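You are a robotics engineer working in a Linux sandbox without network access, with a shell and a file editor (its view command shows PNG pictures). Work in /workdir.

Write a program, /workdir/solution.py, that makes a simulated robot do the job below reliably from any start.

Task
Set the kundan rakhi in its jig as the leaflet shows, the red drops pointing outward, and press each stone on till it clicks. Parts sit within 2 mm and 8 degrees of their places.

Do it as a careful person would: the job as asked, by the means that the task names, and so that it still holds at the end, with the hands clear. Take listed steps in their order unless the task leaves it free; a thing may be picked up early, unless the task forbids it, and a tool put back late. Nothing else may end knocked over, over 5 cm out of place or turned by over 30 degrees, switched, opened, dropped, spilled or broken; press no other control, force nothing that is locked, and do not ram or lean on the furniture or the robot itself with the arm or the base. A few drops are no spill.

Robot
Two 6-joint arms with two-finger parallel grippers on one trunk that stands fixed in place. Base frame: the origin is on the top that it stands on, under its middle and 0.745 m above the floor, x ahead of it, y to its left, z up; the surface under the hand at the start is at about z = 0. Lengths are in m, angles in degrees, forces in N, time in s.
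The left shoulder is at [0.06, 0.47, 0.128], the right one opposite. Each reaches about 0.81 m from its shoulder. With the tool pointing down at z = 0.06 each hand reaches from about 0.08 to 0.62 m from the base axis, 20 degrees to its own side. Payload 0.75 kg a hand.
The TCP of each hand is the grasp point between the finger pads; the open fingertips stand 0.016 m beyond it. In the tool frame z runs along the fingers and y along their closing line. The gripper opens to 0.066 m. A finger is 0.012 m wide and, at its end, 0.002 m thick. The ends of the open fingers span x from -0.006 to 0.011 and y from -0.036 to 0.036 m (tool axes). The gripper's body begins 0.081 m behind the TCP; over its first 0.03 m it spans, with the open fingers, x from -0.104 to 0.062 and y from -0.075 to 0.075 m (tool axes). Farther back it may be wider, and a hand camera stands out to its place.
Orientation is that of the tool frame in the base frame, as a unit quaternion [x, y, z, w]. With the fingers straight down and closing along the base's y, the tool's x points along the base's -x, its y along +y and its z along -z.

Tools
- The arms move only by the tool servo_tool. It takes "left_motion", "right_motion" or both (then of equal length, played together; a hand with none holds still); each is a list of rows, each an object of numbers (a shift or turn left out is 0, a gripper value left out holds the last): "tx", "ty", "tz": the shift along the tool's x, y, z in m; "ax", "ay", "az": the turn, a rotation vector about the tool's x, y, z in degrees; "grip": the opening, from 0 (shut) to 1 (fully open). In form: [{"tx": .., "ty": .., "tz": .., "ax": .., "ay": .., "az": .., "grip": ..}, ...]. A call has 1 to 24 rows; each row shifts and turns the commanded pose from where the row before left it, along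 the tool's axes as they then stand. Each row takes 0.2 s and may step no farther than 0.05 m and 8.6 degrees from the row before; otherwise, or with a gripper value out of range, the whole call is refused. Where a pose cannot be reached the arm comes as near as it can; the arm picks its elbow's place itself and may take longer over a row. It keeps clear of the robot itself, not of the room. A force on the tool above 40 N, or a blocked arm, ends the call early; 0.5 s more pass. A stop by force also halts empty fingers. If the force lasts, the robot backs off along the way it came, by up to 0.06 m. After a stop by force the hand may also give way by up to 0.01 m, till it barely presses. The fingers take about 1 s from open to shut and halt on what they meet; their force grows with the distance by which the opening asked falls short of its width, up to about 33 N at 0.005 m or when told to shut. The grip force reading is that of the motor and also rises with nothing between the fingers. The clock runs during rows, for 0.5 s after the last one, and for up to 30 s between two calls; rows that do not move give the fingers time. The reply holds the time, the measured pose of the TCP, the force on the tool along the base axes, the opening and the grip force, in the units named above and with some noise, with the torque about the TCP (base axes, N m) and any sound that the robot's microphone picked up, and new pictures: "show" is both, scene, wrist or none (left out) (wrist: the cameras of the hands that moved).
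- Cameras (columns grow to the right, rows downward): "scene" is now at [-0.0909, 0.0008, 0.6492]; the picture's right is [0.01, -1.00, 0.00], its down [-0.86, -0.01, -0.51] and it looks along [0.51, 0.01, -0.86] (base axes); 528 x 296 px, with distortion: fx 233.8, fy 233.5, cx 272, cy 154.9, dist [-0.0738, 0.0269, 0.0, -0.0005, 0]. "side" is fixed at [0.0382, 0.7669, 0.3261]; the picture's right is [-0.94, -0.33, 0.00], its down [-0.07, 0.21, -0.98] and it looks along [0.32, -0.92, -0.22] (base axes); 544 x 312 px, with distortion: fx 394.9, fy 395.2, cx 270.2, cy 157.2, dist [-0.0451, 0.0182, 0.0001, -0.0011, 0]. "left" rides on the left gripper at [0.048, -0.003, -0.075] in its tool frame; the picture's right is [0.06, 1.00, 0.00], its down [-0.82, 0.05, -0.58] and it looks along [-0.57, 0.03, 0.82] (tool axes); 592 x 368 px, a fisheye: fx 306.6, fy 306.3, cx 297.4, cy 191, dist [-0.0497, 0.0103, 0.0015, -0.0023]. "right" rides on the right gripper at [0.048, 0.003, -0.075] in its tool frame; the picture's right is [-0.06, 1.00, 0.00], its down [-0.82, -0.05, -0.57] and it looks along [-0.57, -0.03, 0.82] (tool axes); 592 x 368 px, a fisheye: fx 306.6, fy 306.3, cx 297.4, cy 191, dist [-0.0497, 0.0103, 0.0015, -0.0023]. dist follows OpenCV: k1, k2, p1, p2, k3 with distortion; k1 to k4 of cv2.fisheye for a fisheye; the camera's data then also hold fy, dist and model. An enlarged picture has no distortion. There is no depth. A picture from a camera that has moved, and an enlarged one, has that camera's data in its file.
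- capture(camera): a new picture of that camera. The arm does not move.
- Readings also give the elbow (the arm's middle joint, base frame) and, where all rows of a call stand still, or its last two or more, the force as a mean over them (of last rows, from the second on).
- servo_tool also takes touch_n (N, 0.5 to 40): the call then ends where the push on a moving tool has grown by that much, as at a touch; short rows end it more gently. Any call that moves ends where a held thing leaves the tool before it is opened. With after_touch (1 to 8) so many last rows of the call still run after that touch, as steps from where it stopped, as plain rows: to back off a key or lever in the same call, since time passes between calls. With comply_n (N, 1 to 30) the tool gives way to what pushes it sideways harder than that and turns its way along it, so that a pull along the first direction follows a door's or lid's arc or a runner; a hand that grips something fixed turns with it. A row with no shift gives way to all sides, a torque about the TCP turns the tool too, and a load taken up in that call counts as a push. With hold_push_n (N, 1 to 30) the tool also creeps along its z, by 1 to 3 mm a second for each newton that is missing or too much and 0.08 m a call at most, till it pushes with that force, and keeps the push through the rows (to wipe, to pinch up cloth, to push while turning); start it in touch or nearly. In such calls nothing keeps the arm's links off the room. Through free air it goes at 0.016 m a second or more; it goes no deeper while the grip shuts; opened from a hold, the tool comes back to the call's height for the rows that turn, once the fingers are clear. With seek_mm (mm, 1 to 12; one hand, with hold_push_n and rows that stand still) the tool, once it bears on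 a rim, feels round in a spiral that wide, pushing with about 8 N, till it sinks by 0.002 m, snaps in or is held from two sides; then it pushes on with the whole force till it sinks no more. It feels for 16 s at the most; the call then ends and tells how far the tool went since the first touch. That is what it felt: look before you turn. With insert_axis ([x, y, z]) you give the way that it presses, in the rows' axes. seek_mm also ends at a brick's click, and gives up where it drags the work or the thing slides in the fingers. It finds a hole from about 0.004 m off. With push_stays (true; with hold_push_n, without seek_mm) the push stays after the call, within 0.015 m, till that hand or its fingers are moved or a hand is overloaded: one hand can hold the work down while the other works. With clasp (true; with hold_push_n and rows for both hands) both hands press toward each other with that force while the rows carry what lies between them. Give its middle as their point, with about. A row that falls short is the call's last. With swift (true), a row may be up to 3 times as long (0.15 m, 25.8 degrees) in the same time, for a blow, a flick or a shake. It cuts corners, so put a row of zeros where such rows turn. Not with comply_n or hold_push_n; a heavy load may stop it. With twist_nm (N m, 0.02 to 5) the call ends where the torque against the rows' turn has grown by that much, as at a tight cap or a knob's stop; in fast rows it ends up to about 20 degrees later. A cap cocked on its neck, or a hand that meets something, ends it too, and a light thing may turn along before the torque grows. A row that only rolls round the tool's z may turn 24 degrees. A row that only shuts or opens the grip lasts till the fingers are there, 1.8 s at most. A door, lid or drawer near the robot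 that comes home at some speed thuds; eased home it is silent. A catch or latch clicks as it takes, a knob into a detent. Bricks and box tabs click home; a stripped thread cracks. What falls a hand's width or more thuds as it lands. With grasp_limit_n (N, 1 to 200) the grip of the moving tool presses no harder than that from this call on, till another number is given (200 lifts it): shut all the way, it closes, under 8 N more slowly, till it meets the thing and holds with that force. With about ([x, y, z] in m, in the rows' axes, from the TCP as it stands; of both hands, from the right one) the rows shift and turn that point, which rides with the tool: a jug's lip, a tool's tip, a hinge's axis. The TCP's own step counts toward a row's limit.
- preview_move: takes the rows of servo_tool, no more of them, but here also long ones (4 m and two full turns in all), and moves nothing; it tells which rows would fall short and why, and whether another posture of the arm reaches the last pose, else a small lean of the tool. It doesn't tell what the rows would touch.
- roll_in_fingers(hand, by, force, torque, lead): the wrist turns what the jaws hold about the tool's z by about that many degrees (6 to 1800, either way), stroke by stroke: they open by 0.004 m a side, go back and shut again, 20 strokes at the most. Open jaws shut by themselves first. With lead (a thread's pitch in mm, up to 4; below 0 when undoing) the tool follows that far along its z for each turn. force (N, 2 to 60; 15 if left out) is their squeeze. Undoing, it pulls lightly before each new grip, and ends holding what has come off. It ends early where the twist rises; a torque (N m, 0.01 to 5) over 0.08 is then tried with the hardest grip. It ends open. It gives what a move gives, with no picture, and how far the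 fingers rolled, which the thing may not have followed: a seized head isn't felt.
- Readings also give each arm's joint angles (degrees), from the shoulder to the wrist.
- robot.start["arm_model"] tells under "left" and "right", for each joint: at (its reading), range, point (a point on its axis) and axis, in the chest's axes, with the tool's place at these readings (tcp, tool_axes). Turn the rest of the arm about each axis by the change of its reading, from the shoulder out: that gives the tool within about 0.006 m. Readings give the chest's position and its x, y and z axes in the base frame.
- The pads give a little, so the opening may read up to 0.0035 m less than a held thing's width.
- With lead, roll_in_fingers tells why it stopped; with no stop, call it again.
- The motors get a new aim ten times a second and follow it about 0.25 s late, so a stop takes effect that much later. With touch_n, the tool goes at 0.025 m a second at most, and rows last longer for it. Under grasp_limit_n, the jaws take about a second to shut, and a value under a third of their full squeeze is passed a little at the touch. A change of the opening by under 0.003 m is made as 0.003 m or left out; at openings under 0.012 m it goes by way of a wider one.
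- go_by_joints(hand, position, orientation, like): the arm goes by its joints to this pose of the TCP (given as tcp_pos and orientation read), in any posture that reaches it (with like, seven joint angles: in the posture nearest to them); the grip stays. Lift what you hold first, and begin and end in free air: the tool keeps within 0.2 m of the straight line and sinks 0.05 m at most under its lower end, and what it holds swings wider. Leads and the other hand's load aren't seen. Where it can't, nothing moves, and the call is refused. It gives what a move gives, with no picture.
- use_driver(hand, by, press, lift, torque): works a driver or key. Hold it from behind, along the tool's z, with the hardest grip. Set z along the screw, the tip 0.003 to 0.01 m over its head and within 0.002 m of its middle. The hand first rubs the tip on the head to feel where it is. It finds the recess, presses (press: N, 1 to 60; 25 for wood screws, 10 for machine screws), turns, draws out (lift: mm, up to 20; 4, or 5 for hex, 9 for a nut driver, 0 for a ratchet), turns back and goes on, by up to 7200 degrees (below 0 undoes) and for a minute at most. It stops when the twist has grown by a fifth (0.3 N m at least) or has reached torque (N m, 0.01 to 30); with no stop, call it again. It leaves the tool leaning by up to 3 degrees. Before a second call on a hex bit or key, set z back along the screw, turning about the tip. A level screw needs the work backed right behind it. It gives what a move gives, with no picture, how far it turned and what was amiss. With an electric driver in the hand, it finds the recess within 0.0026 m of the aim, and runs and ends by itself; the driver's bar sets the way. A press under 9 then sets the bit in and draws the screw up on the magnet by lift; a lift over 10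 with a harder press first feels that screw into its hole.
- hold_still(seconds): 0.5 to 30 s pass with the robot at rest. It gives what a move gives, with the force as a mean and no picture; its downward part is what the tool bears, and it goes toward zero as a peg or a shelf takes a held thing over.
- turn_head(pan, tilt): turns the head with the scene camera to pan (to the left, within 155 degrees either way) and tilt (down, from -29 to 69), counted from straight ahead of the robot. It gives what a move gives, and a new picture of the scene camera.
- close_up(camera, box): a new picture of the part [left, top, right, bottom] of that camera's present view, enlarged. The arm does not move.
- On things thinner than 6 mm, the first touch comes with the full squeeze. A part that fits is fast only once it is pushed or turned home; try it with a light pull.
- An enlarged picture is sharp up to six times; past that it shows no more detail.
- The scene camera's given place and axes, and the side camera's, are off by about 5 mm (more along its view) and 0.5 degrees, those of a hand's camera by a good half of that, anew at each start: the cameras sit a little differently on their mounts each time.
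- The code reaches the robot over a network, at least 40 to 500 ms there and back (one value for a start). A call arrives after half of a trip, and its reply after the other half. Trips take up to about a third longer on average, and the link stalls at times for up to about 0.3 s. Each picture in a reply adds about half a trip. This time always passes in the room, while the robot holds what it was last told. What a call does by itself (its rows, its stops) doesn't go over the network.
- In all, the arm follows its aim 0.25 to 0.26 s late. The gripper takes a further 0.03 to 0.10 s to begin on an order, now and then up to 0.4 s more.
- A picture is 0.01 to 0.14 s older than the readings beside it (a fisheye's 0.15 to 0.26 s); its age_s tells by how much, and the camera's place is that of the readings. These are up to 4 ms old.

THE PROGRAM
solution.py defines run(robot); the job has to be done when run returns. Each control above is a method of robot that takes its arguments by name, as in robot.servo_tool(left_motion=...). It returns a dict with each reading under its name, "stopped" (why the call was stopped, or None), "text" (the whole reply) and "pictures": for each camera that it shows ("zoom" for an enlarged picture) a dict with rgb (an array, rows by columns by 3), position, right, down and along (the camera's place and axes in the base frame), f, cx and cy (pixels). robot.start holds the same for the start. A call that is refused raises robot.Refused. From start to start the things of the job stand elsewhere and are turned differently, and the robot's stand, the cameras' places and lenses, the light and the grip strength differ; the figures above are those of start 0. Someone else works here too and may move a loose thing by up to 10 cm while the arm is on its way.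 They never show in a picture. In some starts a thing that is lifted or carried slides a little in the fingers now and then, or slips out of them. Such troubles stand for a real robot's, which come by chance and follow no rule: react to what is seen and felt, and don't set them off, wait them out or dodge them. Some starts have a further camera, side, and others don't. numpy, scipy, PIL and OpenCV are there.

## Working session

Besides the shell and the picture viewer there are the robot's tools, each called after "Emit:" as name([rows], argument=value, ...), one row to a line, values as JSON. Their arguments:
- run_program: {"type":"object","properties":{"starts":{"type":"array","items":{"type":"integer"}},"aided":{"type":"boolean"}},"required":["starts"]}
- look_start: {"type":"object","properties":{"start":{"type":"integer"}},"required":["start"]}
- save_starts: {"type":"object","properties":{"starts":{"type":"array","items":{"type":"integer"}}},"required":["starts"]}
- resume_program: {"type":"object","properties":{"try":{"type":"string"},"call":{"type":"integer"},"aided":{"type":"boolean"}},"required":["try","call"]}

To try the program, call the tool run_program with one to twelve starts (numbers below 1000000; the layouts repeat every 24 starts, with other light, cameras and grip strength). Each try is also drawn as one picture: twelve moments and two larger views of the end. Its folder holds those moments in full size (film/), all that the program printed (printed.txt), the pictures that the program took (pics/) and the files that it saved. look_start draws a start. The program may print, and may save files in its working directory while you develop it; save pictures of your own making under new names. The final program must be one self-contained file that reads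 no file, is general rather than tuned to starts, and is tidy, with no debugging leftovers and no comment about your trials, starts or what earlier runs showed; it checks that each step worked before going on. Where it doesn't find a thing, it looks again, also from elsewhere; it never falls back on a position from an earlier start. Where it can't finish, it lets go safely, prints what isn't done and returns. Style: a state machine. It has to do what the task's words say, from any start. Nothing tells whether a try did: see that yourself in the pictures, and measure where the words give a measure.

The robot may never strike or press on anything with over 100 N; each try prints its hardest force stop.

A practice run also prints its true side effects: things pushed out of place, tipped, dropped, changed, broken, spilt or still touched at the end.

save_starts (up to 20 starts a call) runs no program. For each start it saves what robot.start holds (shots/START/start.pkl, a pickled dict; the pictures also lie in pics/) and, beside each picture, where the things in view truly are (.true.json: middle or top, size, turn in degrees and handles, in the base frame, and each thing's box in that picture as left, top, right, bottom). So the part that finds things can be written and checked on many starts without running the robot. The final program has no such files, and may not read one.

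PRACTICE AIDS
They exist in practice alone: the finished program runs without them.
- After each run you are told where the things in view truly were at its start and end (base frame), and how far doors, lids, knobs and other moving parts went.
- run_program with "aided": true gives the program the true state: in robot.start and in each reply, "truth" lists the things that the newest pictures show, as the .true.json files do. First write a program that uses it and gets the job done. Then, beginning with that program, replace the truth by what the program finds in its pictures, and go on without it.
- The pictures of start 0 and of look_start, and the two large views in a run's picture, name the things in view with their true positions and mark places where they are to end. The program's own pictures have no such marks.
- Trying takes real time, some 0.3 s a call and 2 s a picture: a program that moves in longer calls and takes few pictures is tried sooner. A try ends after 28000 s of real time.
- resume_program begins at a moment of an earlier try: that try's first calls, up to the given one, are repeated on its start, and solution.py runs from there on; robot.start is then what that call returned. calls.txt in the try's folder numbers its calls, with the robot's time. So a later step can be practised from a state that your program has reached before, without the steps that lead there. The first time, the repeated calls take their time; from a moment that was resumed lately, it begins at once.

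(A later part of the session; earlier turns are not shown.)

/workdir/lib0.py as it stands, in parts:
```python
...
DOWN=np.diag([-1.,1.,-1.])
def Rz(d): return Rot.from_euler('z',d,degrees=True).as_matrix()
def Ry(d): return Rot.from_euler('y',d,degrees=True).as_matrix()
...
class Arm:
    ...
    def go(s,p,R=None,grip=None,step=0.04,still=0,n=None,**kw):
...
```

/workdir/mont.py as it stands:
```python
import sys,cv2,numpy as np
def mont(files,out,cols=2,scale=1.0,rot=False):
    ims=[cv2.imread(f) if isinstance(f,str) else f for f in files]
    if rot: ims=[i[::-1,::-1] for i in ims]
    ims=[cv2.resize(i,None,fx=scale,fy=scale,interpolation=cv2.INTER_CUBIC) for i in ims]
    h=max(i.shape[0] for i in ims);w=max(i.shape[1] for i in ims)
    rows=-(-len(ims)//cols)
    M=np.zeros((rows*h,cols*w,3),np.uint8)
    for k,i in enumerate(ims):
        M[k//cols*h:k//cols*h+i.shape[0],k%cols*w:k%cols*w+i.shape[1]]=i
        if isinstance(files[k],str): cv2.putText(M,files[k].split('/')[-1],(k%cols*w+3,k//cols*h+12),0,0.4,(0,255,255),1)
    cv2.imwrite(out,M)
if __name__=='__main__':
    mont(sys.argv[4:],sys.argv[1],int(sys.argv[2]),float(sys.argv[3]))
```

View /tmp/a.png

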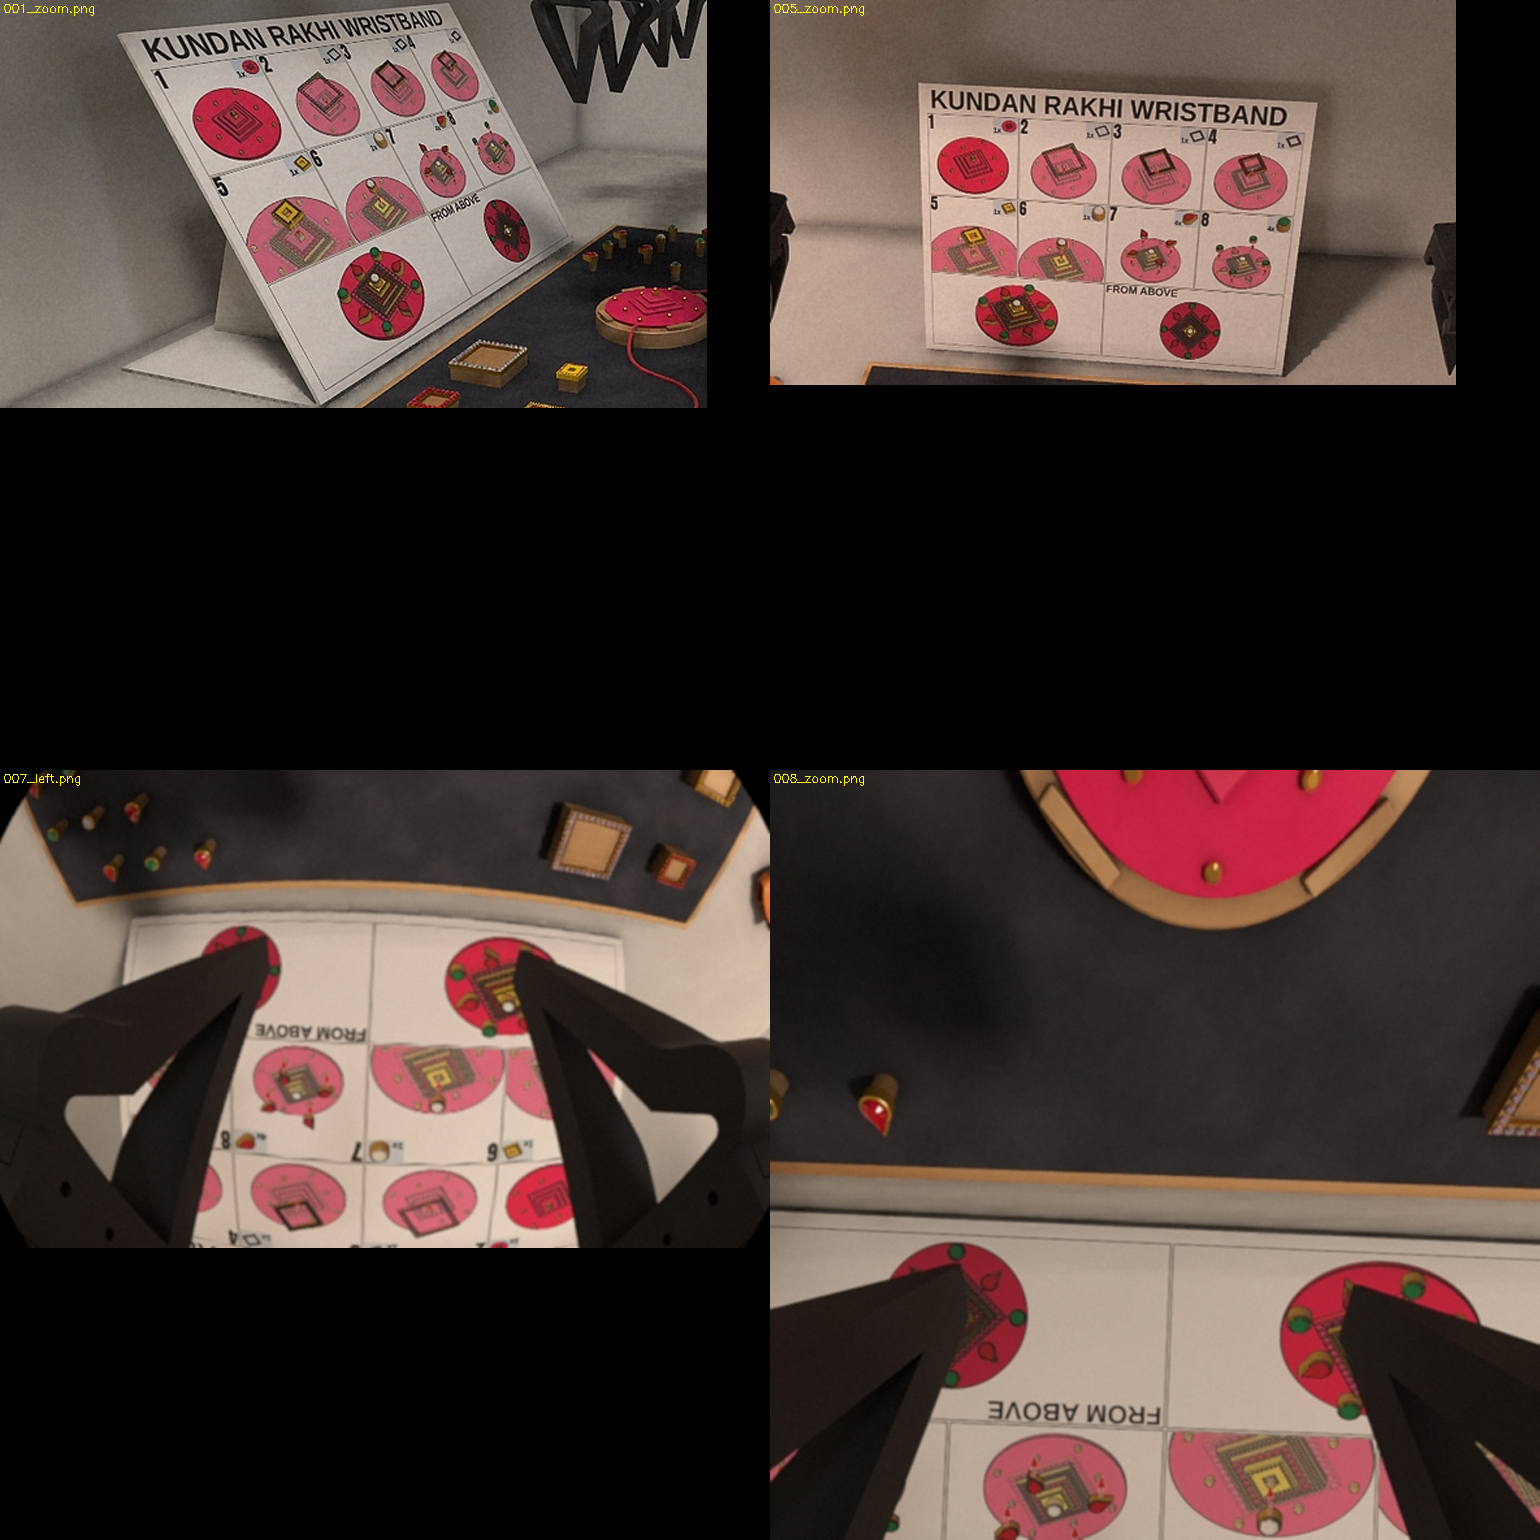

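View /tmp/b.png

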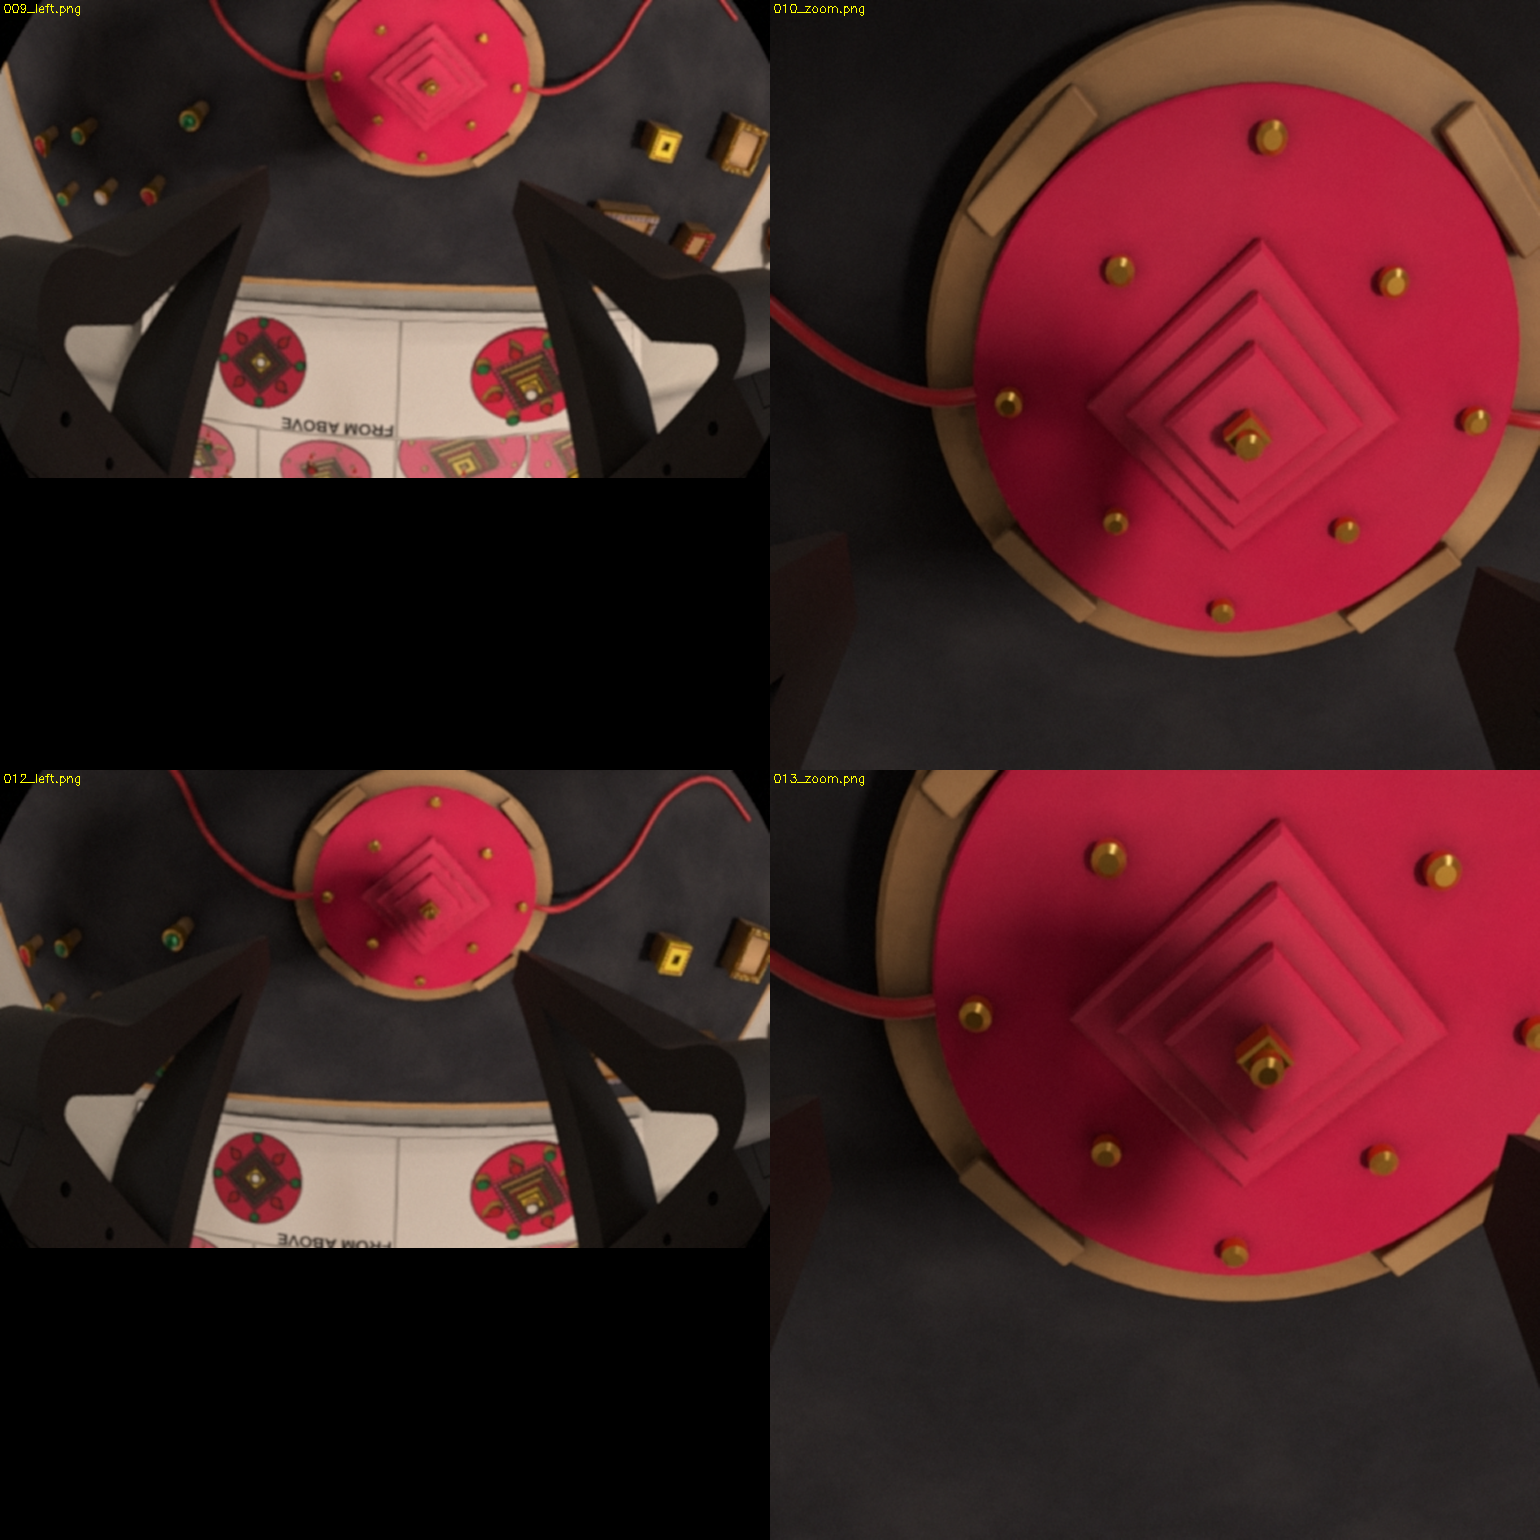

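View /tmp/c.png

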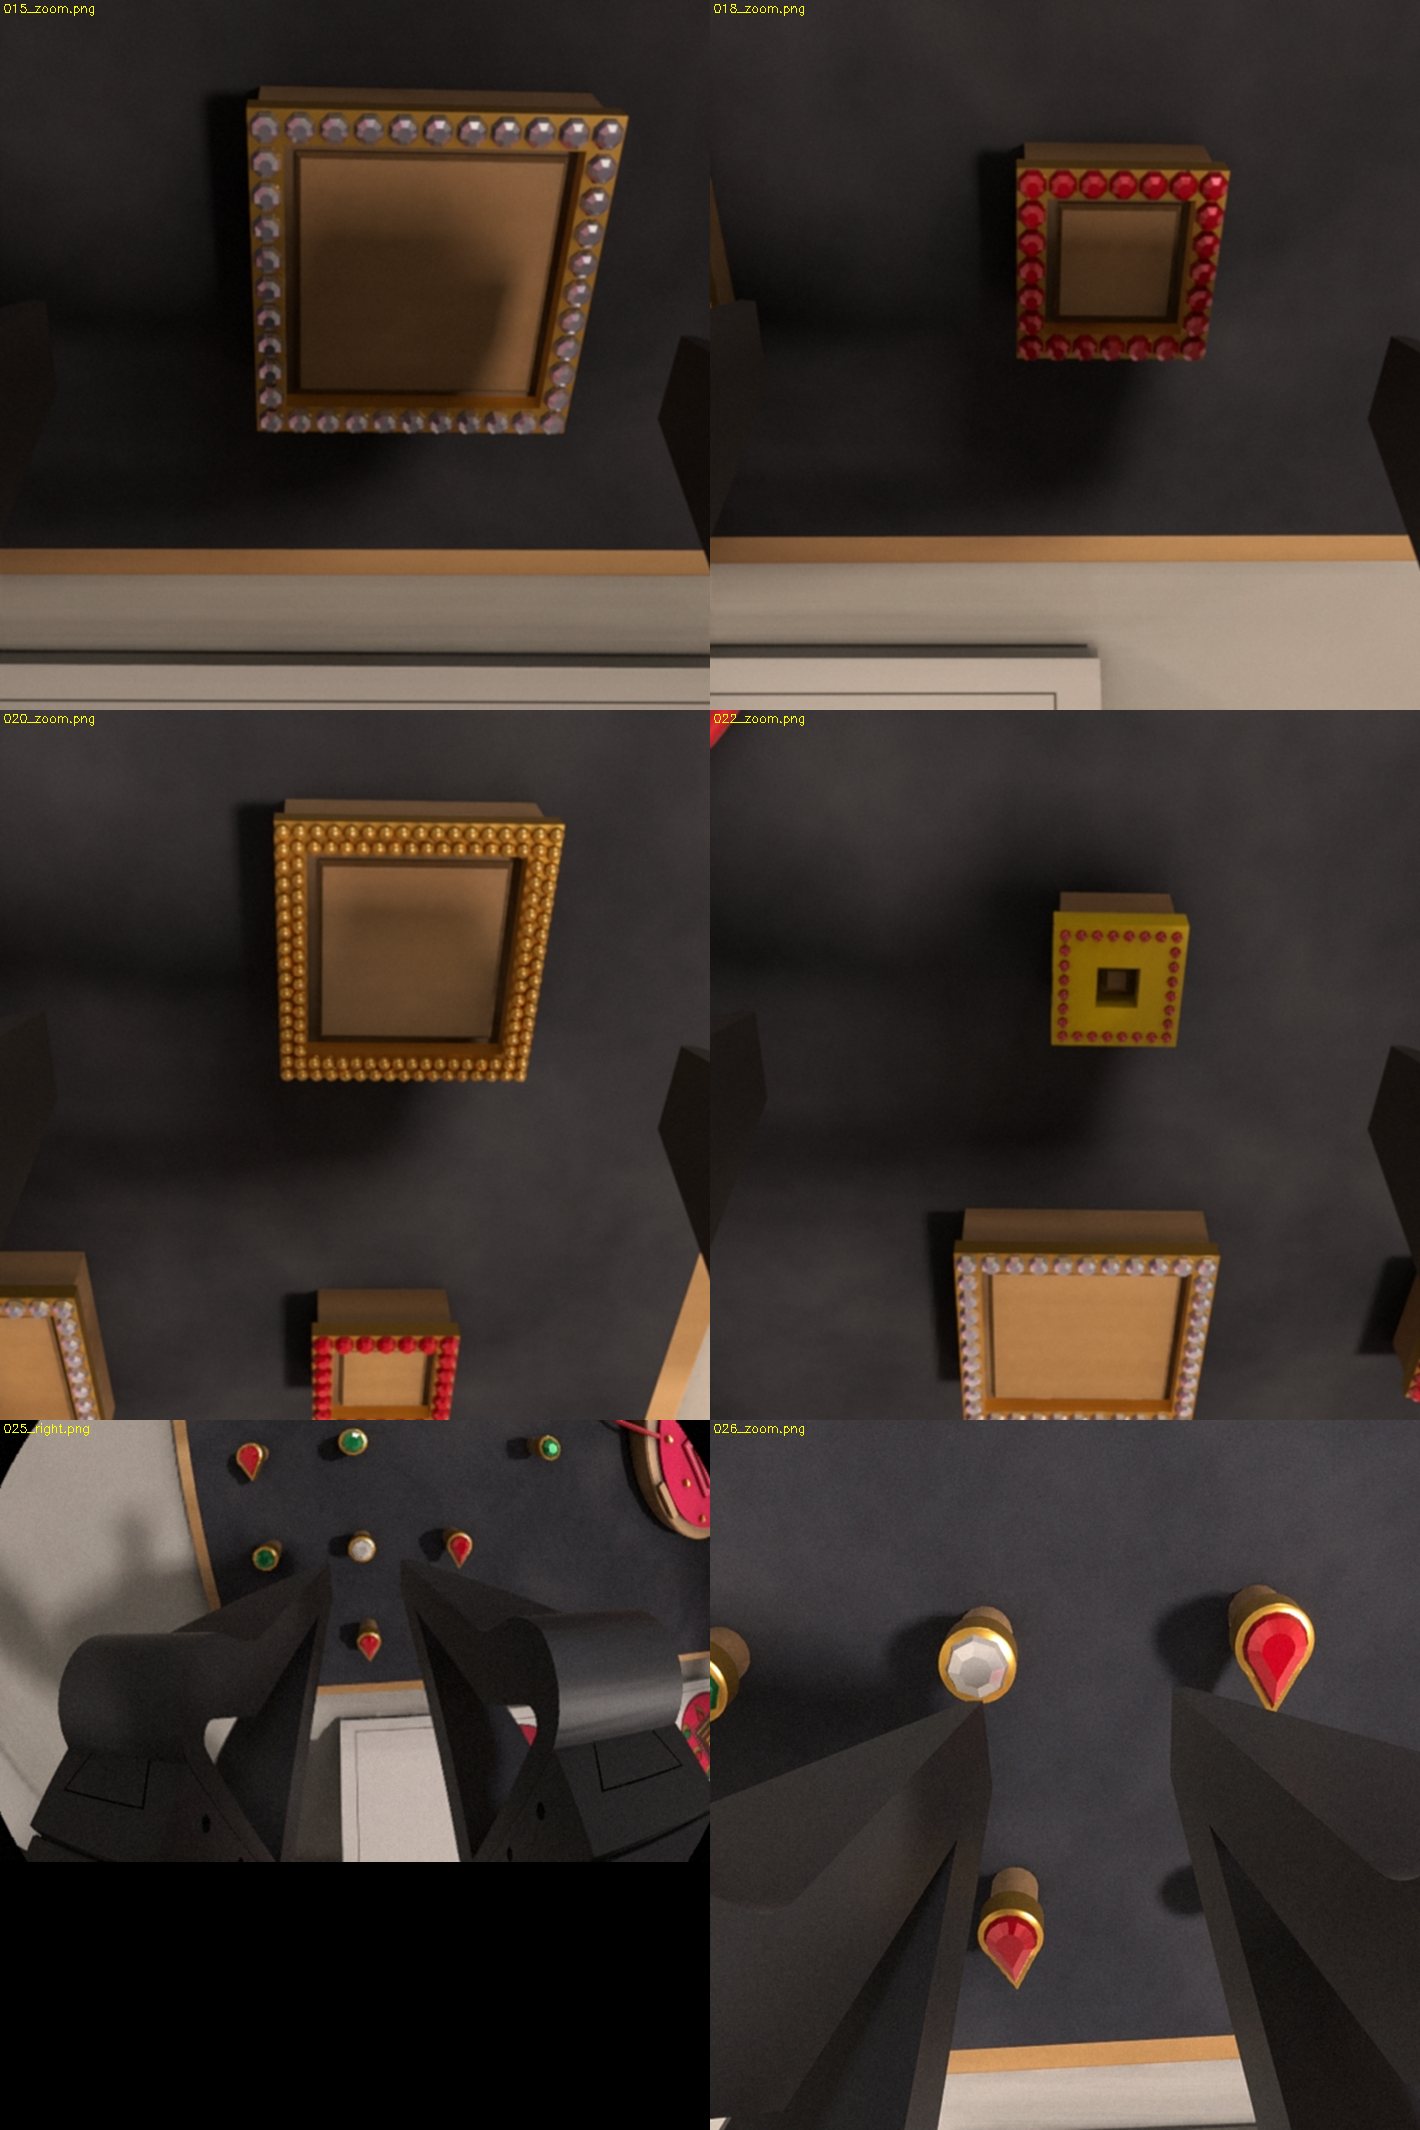

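```bash
cd /workdir; for f in runs/004_start0/pics/*zoom.json; do echo $f; python3 -c "
import json,sys,cv2
d=json.load(open('$f'));print(d['f'],d['cx'],d['cy'],cv2.imread('$f'.replace('json','png')).shape)"; done
python3 - <<'E'
import pickle,numpy as np
from scipy.spatial.transform import Rotation as Rot
for s in range(0,24,2):
    d=pickle.load(open(f'shots/{s}/start.pkl','rb'))
    for h in('left','right'):
        p=d['pictures'][h];R=Rot.from_quat(d[h+'_orientation']).as_matrix()
        print(s,h,(R.T@(p['position']-d[h+'_tcp_pos'])*1e3).round(1),(R.T@p['along']).round(3),(R.T@p['right']).round(3),p['f'],p['cx'],p['cy'],p['dist'],p['rgb'].shape)
    p=d['pictures']['scene'];print('    ',p['position'],p['f'],p['rgb'].shape,p['dist'])
E
```

```text
runs/004_start0/pics/001_zoom.json
718.2 515.5 123.8 (314, 544, 3)
runs/004_start0/pics/005_zoom.json
564.9 256.3 259.3 (296, 528, 3)
runs/004_start0/pics/008_zoom.json
451.2 289.3 477.9 (592, 592, 3)
runs/004_start0/pics/010_zoom.json
727.7 287.2 568.3 (592, 592, 3)
runs/004_start0/pics/013_zoom.json
793.9 287.5 424.0 (592, 592, 3)
runs/004_start0/pics/015_zoom.json
793.9 287.5 424.0 (592, 592, 3)
runs/004_start0/pics/018_zoom.json
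793.9 287.5 424.0 (592, 592, 3)
runs/004_start0/pics/020_zoom.json
793.9 287.5 424.0 (592, 592, 3)
runs/004_start0/pics/022_zoom.json
793.9 287.5 424.0 (592, 592, 3)
runs/004_start0/pics/026_zoom.json
793.9 287.5 424.0 (592, 592, 3)
0 left [ 46.8  -3.1 -74.4] [-0.574  0.035  0.818] [0.061 0.998 0.001] 306.6 297.4 191.0 [-0.0497  0.0103  0.0015 -0.0023] (368, 592, 3)
0 right [ 48.    2.  -74.8] [-0.574 -0.034  0.818] [-0.059  0.998  0.   ] 306.6 297.4 191.0 [-0.0497  0.0103  0.0015 -0.0023] (368, 592, 3)
     [-0.0909  0.0008  0.6492] 233.8 (296, 528, 3) [-0.0738  0.0269  0.     -0.0005  0.    ]
2 left [ 47.   -3.1 -74.3] [-0.574  0.034  0.818] [ 0.058  0.998 -0.001] 306.6 297.4 191.0 [-0.0497  0.0103  0.0015 -0.0023] (368, 592, 3)
2 right [ 47.2   1.9 -75.3] [-0.574 -0.035  0.818] [-0.062  0.998 -0.001] 306.6 297.4 191.0 [-0.0497  0.0103  0.0015 -0.0023] (368, 592, 3)
     [-0.0919 -0.0055  0.6483] 264.6 (296, 528, 3) [-0.0738  0.0269  0.     -0.0005  0.    ]
4 left [ 46.9  -3.1 -74.4] [-0.573  0.033  0.819] [0.058 0.998 0.   ] 306.6 297.4 191.0 [-0.0497  0.0103  0.0015 -0.0023] (368, 592, 3)
4 right [ 47.2   2.  -75.5] [-0.572 -0.035  0.82 ] [-0.061  0.998  0.   ] 306.6 297.4 191.0 [-0.0497  0.0103  0.0015 -0.0023] (368, 592, 3)
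     [-0.0804 -0.0086  0.6625] 205.1 (296, 528, 3) [-0.0738  0.0269  0.     -0.0005  0.    ]
6 left [ 46.9  -3.2 -74.7] [-0.573  0.035  0.819] [0.061 0.998 0.   ] 306.6 297.4 191.0 [-0.0497  0.0103  0.0015 -0.0023] (368, 592, 3)
6 right [ 47.3   2.2 -75.4] [-0.573 -0.036  0.819] [-0.061  0.998  0.001] 306.6 297.4 191.0 [-0.0497  0.0103  0.0015 -0.0023] (368, 592, 3)
     [-0.0864 -0.0251  0.6591] 241.0 (296, 528, 3) [-0.0738  0.0269  0.     -0.0005  0.    ]
8 left [ 47.1  -3.  -74.6] [-0.574  0.033  0.818] [0.06  0.998 0.003] 306.6 297.4 191.0 [-0.0497  0.0103  0.0015 -0.0023] (368, 592, 3)
8 right [ 47.2   2.  -75.2] [-0.575 -0.037  0.817] [-0.06   0.998  0.003] 306.6 297.4 191.0 [-0.0497  0.0103  0.0015 -0.0023] (368, 592, 3)
     [-0.0967  0.0014  0.6438] 216.4 (296, 528, 3) [-0.0738  0.0269  0.     -0.0005  0.    ]
10 left [ 46.7  -3.  -74.3] [-0.572  0.036  0.819] [ 0.059  0.998 -0.002] 306.6 297.4 191.0 [-0.0497  0.0103  0.0015 -0.0023] (368, 592, 3)
10 right [ 47.1   2.1 -75.3] [-0.573 -0.035  0.819] [-0.061  0.998 -0.   ] 306.6 297.4 191.0 [-0.0497  0.0103  0.0015 -0.0023] (368, 592, 3)
     [-0.0892 -0.0016  0.651 ] 214.2 (296, 528, 3) [-0.0738  0.0269  0.     -0.0005  0.    ]
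12 left [ 46.8  -3.2 -74.7] [-0.574  0.034  0.818] [ 0.059  0.998 -0.   ] 306.6 297.4 191.0 [-0.0497  0.0103  0.0015 -0.0023] (368, 592, 3)
12 right [ 46.8   2.1 -75.4] [-0.574 -0.035  0.818] [-0.06   0.998  0.   ] 306.6 297.4 191.0 [-0.0497  0.0103  0.0015 -0.0023] (368, 592, 3)
     [-0.0965  0.0254  0.6485] 220.3 (296, 528, 3) [-0.0738  0.0269  0.     -0.0005  0.    ]
14 left [ 46.9  -3.1 -74.6] [-0.574  0.036  0.818] [ 0.06   0.998 -0.001] 306.6 297.4 191.0 [-0.0497  0.0103  0.0015 -0.0023] (368, 592, 3)
14 right [ 47.4   2.  -75.1] [-0.574 -0.035  0.818] [-0.06   0.998  0.   ] 306.6 297.4 191.0 [-0.0497  0.0103  0.0015 -0.0023] (368, 592, 3)
     [-0.09    0.008   0.6506] 200.3 (296, 528, 3) [-0.0738  0.0269  0.     -0.0005  0.    ]
16 left [ 46.8  -3.1 -74.6] [-0.574  0.033  0.818] [0.061 0.998 0.002] 306.6 297.4 191.0 [-0.0497  0.0103  0.0015 -0.0023] (368, 592, 3)
16 right [ 48.7   1.9 -74.2] [-0.574 -0.037  0.818] [-0.062  0.998  0.002] 306.6 297.4 191.0 [-0.0497  0.0103  0.0015 -0.0023] (368, 592, 3)
     [-0.0915 -0.0038  0.6487] 234.5 (296, 528, 3) [-0.0738  0.0269  0.     -0.0005  0.    ]
18 left [ 46.9  -3.1 -74.6] [-0.573  0.037  0.818] [ 0.06   0.998 -0.003] 306.6 297.4 191.0 [-0.0497  0.0103  0.0015 -0.0023] (368, 592, 3)
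18 right [ 47.3   2.1 -75.6] [-0.574 -0.034  0.818] [-0.061  0.998 -0.002] 306.6 297.4 191.0 [-0.0497  0.0103  0.0015 -0.0023] (368, 592, 3)
     [-0.0778 -0.0036  0.666 ] 196.7 (296, 528, 3) [-0.0738  0.0269  0.     -0.0005  0.    ]
20 left [ 47.2  -3.  -74.6] [-0.573  0.034  0.819] [0.061 0.998 0.001] 306.6 297.4 191.0 [-0.0497  0.0103  0.0015 -0.0023] (368, 592, 3)
20 right [ 47.3   1.7 -75.1] [-0.573 -0.035  0.819] [-0.061  0.998 -0.   ] 306.6 297.4 191.0 [-0.0497  0.0103  0.0015 -0.0023] (368, 592, 3)
     [-0.097  -0.0452  0.6589] 224.7 (296, 528, 3) [-0.0738  0.0269  0.     -0.0005  0.    ]
22 left [ 46.7  -3.1 -74.4] [-0.573  0.033  0.819] [0.059 0.998 0.001] 306.6 297.4 191.0 [-0.0497  0.0103  0.0015 -0.0023] (368, 592, 3)
22 right [ 47.3   2.  -75.2] [-0.573 -0.036  0.819] [-0.061  0.998  0.001] 306.6 297.4 191.0 [-0.0497  0.0103  0.0015 -0.0023] (368, 592, 3)
     [-0.0964 -0.0397  0.6556] 203.5 (296, 528, 3) [-0.0738  0.0269  0.     -0.0005  0.    ]
```

```bash
cd /workdir; python3 mont.py /tmp/a.png 4 0.75 $(for s in $(seq 0 23); do echo shots/$s/pics/000_scene.png; done)
```

```text
(no output)
```

View /tmp/a.png

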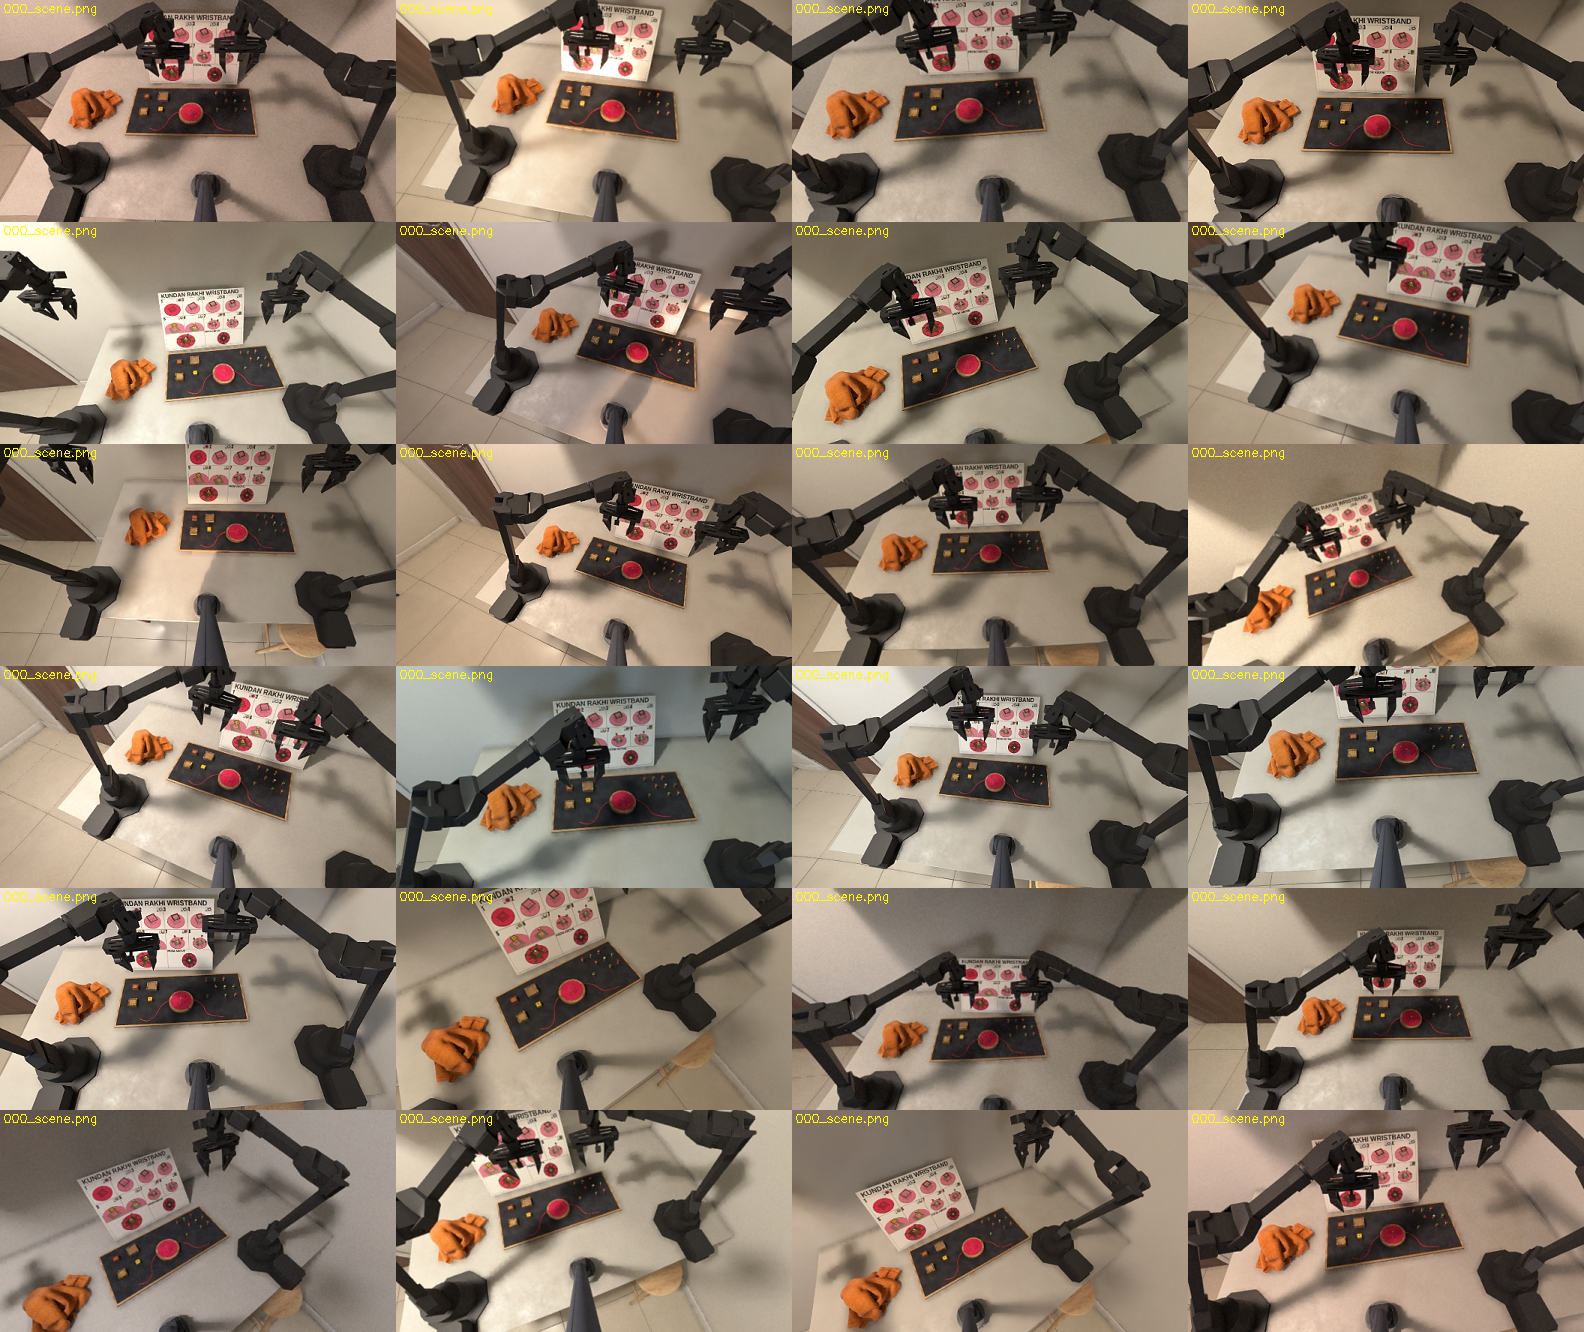

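```bash
cd /workdir; cat >> lib0.py <<'E'
class Rec:
    def __init__(s,robot):
        s._r=robot; s.start=robot.start; s.Refused=robot.Refused; s.log=[('start',{},s.strip(robot.start),None)]; s.note=None
    def strip(s,r):
        d=dict(r); d['pictures']={c:{k:v for k,v in p.items()} for c,p in r.get('pictures',{}).items()}; return d
    def __getattr__(s,n):
        f=getattr(s._r,n)
        def g(**kw):
            r=f(**kw); s.log.append((n,kw,s.strip(r),s.note)); return r
        return g
    def save(s): pickle.dump(s.log,open('log.pkl','wb'))
E
cat > e2.py <<'E'
def run(robot):
    robot=Rec(robot)
    try: run2(robot)
    finally: robot.save()
def run2(robot):
    L=Arm(robot,'left');R=Arm(robot,'right')
    R.go([0.30,-0.25,0.25],DOWN)
    B=np.array([0.298,0.065,0.0])
    def z(box=[190,10,410,230],cam='left'):
        robot.note=('view',L.p.copy(),L.R.copy(),R.p.copy(),R.R.copy())
        r=robot.close_up(camera=cam,box=box); p=r['pictures']['zoom'];print(box,p['f'],p['cx'],p['cy'],p['rgb'].shape,list(r.keys()))
    L.go(B+[0.0,0,0.15],DOWN)
    for yaw in (0,-45,-90,-135,-90,0,45,90):
        Rr=Rz(yaw)@DOWN
        L.go(B+[0,0,0.075]-Rr[:,0]*0.02,Rr,still=2); z()
    L.go(B+[0.0,0,0.12],DOWN)
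    Rr=DOWN@Ry(-30)
    L.go(B+[-0.04,0,0.075],Rr,still=2); z([200,60,400,260]); z([250,100,350,200])
    z([200,-60,400,140])
    L.go(B+[0.0,0,0.12],DOWN)
    # small motion tests
    P=B+[0.02,0,0.075]
    L.go(P,DOWN)
    for i in range(4):
        robot.note=('hold',P.copy(),DOWN); L.r=robot.hold_still(seconds=1.0); print('hold',L.r['left_tcp_pos'],L.r['left_wrist_force'],L.r['t'])
    for ax in range(3):
        for k in [1,2,3,4,5,6,7,8,10,12,10,8,6,4,2,0,-2,-4,-6,-8,-10,-12,-8,-4,0]:
            d=np.zeros(3);d[ax]=k*1e-3
            robot.note=('step',P+d,DOWN)
            L.go(P+d,DOWN)
            if k in (12,-12,0): z()
E
cat lib0.py e2.py > solution.py
```

```text
(no output)
```

Emit:
run_program(starts=[0])

```text
start 0: the program crashed; ended at 34 s after 23 calls; force stops 0; side effects: none; picture: runs/005_start0/film.png
truly, at the start (base frame, m): crystal border middle [0.385, 0.195, 0.023], turned -90.0 degrees; ball chain border middle [0.303, 0.27, 0.023], turned -90.0 degrees; ruby border middle [0.385, 0.27, 0.023], turned -90.0 degrees; centre tile middle [0.315, 0.197, 0.022], turned -90.0 degrees; drop stone middle [0.408, -0.045, 0.024], turned 0.0 degrees; drop stone middle [0.408, -0.125, 0.024], turned 0.0 degrees; drop stone middle [0.364, -0.085, 0.024], turned 0.0 degrees; drop stone middle [0.32, -0.165, 0.024], turned 0.0 degrees; round stone middle [0.405, -0.085, 0.024], turned -90.0 degrees; round stone middle [0.361, -0.165, 0.024], turned -90.0 degrees; round stone middle [0.317, -0.045, 0.024], turned -90.0 degrees; round stone middle [0.317, -0.125, 0.024], turned -90.0 degrees; round stone middle [0.361, -0.125, 0.024], turned -90.0 degrees; rakhi backing middle [0.298, 0.065, 0.034], turned -90.0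 degrees; rakhi tie middle [0.255, 0.169, 0.014]; rakhi board middle [0.323, 0.065, 0.014], turned -90.0 degrees
truly, at the end (base frame, m): crystal border middle [0.385, 0.195, 0.023], turned -90.0 degrees; ball chain border middle [0.303, 0.27, 0.023], turned -90.0 degrees; ruby border middle [0.385, 0.27, 0.023], turned -90.0 degrees; centre tile middle [0.315, 0.197, 0.022], turned -90.0 degrees; drop stone middle [0.408, -0.045, 0.024], turned 0.0 degrees; drop stone middle [0.408, -0.125, 0.024], turned 0.0 degrees; drop stone middle [0.364, -0.085, 0.024], turned 0.0 degrees; drop stone middle [0.32, -0.165, 0.024], turned 0.0 degrees; round stone middle [0.405, -0.085, 0.024], turned -90.0 degrees; round stone middle [0.361, -0.165, 0.024], turned -90.0 degrees; round stone middle [0.317, -0.045, 0.024], turned -90.0 degrees; round stone middle [0.317, -0.125, 0.024], turned -90.0 degrees; round stone middle [0.361, -0.125, 0.024], turned -90.0 degrees; rakhi backing middle [0.298, 0.065, 0.034], turned -90.0 degrees; rakhi board middle [0.323, 0.065, 0.014], turned -90.0 degrees; rakhi tie middle [0.258, -0.037, 0.014]
t has an f, cx and cy of its own', 'pictures']
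left t 16.5 cmd [0.298 0.045 0.075] err mm [-2.1 -0.2  1.4] rot [ 0.24 -0.08 -0.49] F [-5.4, 10.2, -1.6] w 0.0659 0.2 None
[190, 10, 410, 230] 667.5 287.9 495.2 (592, 592, 3) ['stopped', 'text', '2.18 times; it has an f, cx and cy of its own', 'pictures']
left t 20.6 cmd [0.318 0.065 0.075] err mm [-0.8 -1.6 -7. ] rot [ 0.8   0.34 -0.57] F [3.5, -5.7, -1.8] w 0.0659 0.0 None
[190, 10, 410, 230] 667.5 287.9 495.2 (592, 592, 3) ['stopped', 'text', '2.18 times; it has an f, cx and cy of its own', 'pictures']
left t 23.6 cmd [0.3121 0.0791 0.075 ] err mm [-0.5 -0.6 -7.9] rot [ 0.8   0.46 -0.44] F [2.5, -4.5, -2.5] w 0.0659 0.0 None
[190, 10, 410, 230] 667.5 287.9 495.2 (592, 592, 3) ['stopped', 'text', '2.18 times; it has an f, cx and cy of its own', 'pictures']
left t 26.5 cmd [0.298 0.085 0.075] err mm [ 1.8  0.  -6.5] rot [0.97 0.49 0.16] F [7.5, -11.8, -0.6] w 0.0659 0.0 None
[190, 10, 410, 230] 667.5 287.9 495.2 (592, 592, 3) ['stopped', 'text', '2.18 times; it has an f, cx and cy of its own', 'pictures']
left t 30.2 cmd [0.298 0.065 0.12 ] err mm [ 0.4  1.7 -3.7] rot [0.46 0.34 0.46] F [-2.7, 5.3, -2.3] w 0.0659 0.0 None
left t 32.3 cmd [0.258 0.065 0.075] err mm [ 0.6 -0.1 -3.1] rot [ 0.75 -0.27  0.32] F [1.2, -7.0, 0.0] w 0.0659 0.0 None
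[200, 60, 400, 260] 804.5 287.4 393.7 (592, 592, 3) ['stopped', 'text', '2.62 times; it has an f, cx and cy of its own', 'pictures']
[250, 100, 350, 200] 1734.4 280.3 539.9 (592, 592, 3) ['stopped', 'text', '5.66 times; it has an f, cx and cy of its own', 'pictures']
Traceback (most recent call last):
  File "solution.py", line 46, in run
    try: run2(robot)
         ~~~~^^^^^^^
  File "solution.py", line 62, in run2
    z([200,-60,400,140])
    ~^^^^^^^^^^^^^^^^^^^
  File "solution.py", line 54, in z
    r=robot.close_up(camera=cam,box=box); p=r['pictures']['zoom'];print(box,p['f'],p['cx'],p['cy'],p['rgb'].shape,list(r.keys()))
  File "solution.py", line 41, in g
    r=f(**kw); s.log.append((n,kw,s.strip(r),s.note)); return r
Refused: -60 is not a number from 0 to 368
```

```bash
cd /workdir; sed -i 's/    z(\[200,-60,400,140\])/    z([150,0,450,150]); z([250,0,350,200])/; s/,list(r.keys()))/)/' e2.py; cat lib0.py e2.py > solution.py
```

```text
(no output)
```

Emit:
run_program(starts=[0])

```text
start 0: the program ran to its end; ended at 129 s after 117 calls; force stops 0; side effects: none; picture: runs/006_start0/film.png
truly, at the start (base frame, m): crystal border middle [0.385, 0.195, 0.023], turned -90.0 degrees; ball chain border middle [0.303, 0.27, 0.023], turned -90.0 degrees; ruby border middle [0.385, 0.27, 0.023], turned -90.0 degrees; centre tile middle [0.315, 0.197, 0.022], turned -90.0 degrees; drop stone middle [0.408, -0.045, 0.024], turned 0.0 degrees; drop stone middle [0.408, -0.125, 0.024], turned 0.0 degrees; drop stone middle [0.364, -0.085, 0.024], turned 0.0 degrees; drop stone middle [0.32, -0.165, 0.024], turned 0.0 degrees; round stone middle [0.405, -0.085, 0.024], turned -90.0 degrees; round stone middle [0.361, -0.165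, 0.024], turned -90.0 degrees; round stone middle [0.317, -0.045, 0.024], turned -90.0 degrees; round stone middle [0.317, -0.125, 0.024], turned -90.0 degrees; round stone middle [0.361, -0.125, 0.024], turned -90.0 degrees; rakhi backing middle [0.298, 0.065, 0.034], turned -90.0 degrees; rakhi tie middle [0.255, 0.169, 0.014]; rakhi board middle [0.323, 0.065, 0.014], turned -90.0 degrees
truly, at the end (base frame, m): crystal border middle [0.385, 0.195, 0.023], turned -90.0 degrees; ball chain border middle [0.303, 0.27, 0.023], turned -90.0 degrees; ruby border middle [0.385, 0.27, 0.023], turned -90.0 degrees; centre tile middle [0.315, 0.197, 0.022], turned -90.0 degrees; drop stone middle [0.408, -0.045, 0.024], turned 0.0 degrees; drop stone middle [0.408, -0.125, 0.024], turned 0.0 degrees; drop stone middle [0.364, -0.085, 0.024], turned 0.0 degrees; drop stone middle [0.32, -0.165, 0.024], turned 0.0 degrees; round stone middle [0.405, -0.085, 0.024], turned -90.0 degrees; round stone middle [0.361, -0.165, 0.024], turned -90.0 degrees; round stone middle [0.317, -0.045, 0.024], turned -90.0 degrees; round stone middle [0.317, -0.125, 0.024], turned -90.0 degrees; round stone middle [0.361, -0.125, 0.024], turned -90.0 degrees; rakhi backing middle [0.298, 0.065, 0.034], turned -90.0 degrees; rakhi board middle [0.323, 0.065, 0.014], turned -90.0 degrees; rakhi tie middle [0.258, -0.037, 0.014]
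   0.7 -11.5] rot [ 1.26  0.57 -0.11] F [2.7, -5.2, -5.6] w 0.0659 0.2 None
left t 109.2 cmd [0.318 0.065 0.083] err mm [ -1.6   0.8 -11.1] rot [ 1.26  0.57 -0.11] F [1.9, -4.5, -4.0] w 0.0659 0.1 None
left t 110.2 cmd [0.318 0.065 0.085] err mm [ -1.9   1.3 -12.5] rot [ 1.49  0.69 -0.11] F [0.3, -1.0, -4.5] w 0.0659 0.1 None
left t 111.2 cmd [0.318 0.065 0.087] err mm [ -2.3   1.9 -13.2] rot [ 1.6   0.8  -0.11] F [0.4, -0.5, -6.1] w 0.0659 0.0 None
[190, 10, 410, 230] 667.5 287.9 495.2 (592, 592, 3)
left t 112.8 cmd [0.318 0.065 0.085] err mm [ -2.2   1.9 -11.2] rot [ 1.6   0.8  -0.11] F [2.5, -3.0, -2.8] w 0.0659 0.1 None
left t 113.8 cmd [0.318 0.065 0.083] err mm [-1.6  0.9 -9.1] rot [ 1.26  0.57 -0.11] F [2.1, -5.4, -1.7] w 0.0659 0.1 None
left t 114.8 cmd [0.318 0.065 0.081] err mm [-1.   0.2 -7. ] rot [ 1.15  0.46 -0.11] F [2.5, -4.5, -1.1] w 0.0659 0.0 None
left t 115.9 cmd [0.318 0.065 0.079] err mm [-0.5 -0.5 -5.2] rot [ 0.8   0.34 -0.11] F [4.0, -6.8, 0.2] w 0.0659 0.1 None
left t 116.9 cmd [0.318 0.065 0.077] err mm [ 0.2 -1.5 -3. ] rot [ 0.57  0.23 -0.11] F [4.6, -7.5, 1.4] w 0.0659 0.0 None
left t 118.0 cmd [0.318 0.065 0.075] err mm [ 0.1 -1.2 -2.5] rot [ 0.46  0.11 -0.11] F [5.4, -7.7, 1.2] w 0.0659 0.1 None
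[190, 10, 410, 230] 667.5 287.9 495.2 (592, 592, 3)
left t 119.5 cmd [0.318 0.065 0.073] err mm [ 0.2 -1.8 -0.8] rot [ 0.34  0.   -0.11] F [3.6, -6.7, 1.2] w 0.0659 0.1 None
left t 120.5 cmd [0.318 0.065 0.071] err mm [ 0.4 -2.   0.1] rot [ 0.23 -0.11 -0.11] F [2.5, -4.8, 1.8] w 0.0659 0.0 None
left t 121.6 cmd [0.318 0.065 0.069] err mm [ 0.8 -2.   1.5] rot [ 0.11 -0.11 -0.11] F [2.1, -4.3, 2.4] w 0.0659 0.1 None
left t 122.6 cmd [0.318 0.065 0.067] err mm [ 0.4 -2.   2.5] rot [ 0.   -0.23 -0.11] F [2.6, -3.9, 2.0] w 0.0659 0.1 None
left t 123.7 cmd [0.318 0.065 0.065] err mm [ 0.7 -2.4  4.1] rot [-0.11 -0.34 -0.11] F [1.8, -3.5, 3.1] w 0.0659 0.0 None
left t 124.7 cmd [0.318 0.065 0.063] err mm [ 0.5 -2.1  4.3] rot [-0.11 -0.34 -0.11] F [2.2, -3.8, 3.7] w 0.0659 0.1 None
[190, 10, 410, 230] 667.5 287.9 495.2 (592, 592, 3)
left t 126.2 cmd [0.318 0.065 0.067] err mm [ 0.  -1.5  0.5] rot [ 0.11 -0.23 -0.11] F [-1.6, 0.6, 0.5] w 0.0659 0.0 None
left t 127.2 cmd [0.318 0.065 0.071] err mm [-1.1  0.6 -3.6] rot [ 0.57  0.23 -0.11] F [-3.5, 4.0, -2.9] w 0.0659 0.2 None
left t 128.3 cmd [0.318 0.065 0.075] err mm [-1.3  0.9 -6. ] rot [ 0.92  0.34 -0.11] F [-3.5, 4.5, -3.3] w 0.0659 0.0 None
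[190, 10, 410, 230] 667.5 287.9 495.2 (592, 592, 3)
```

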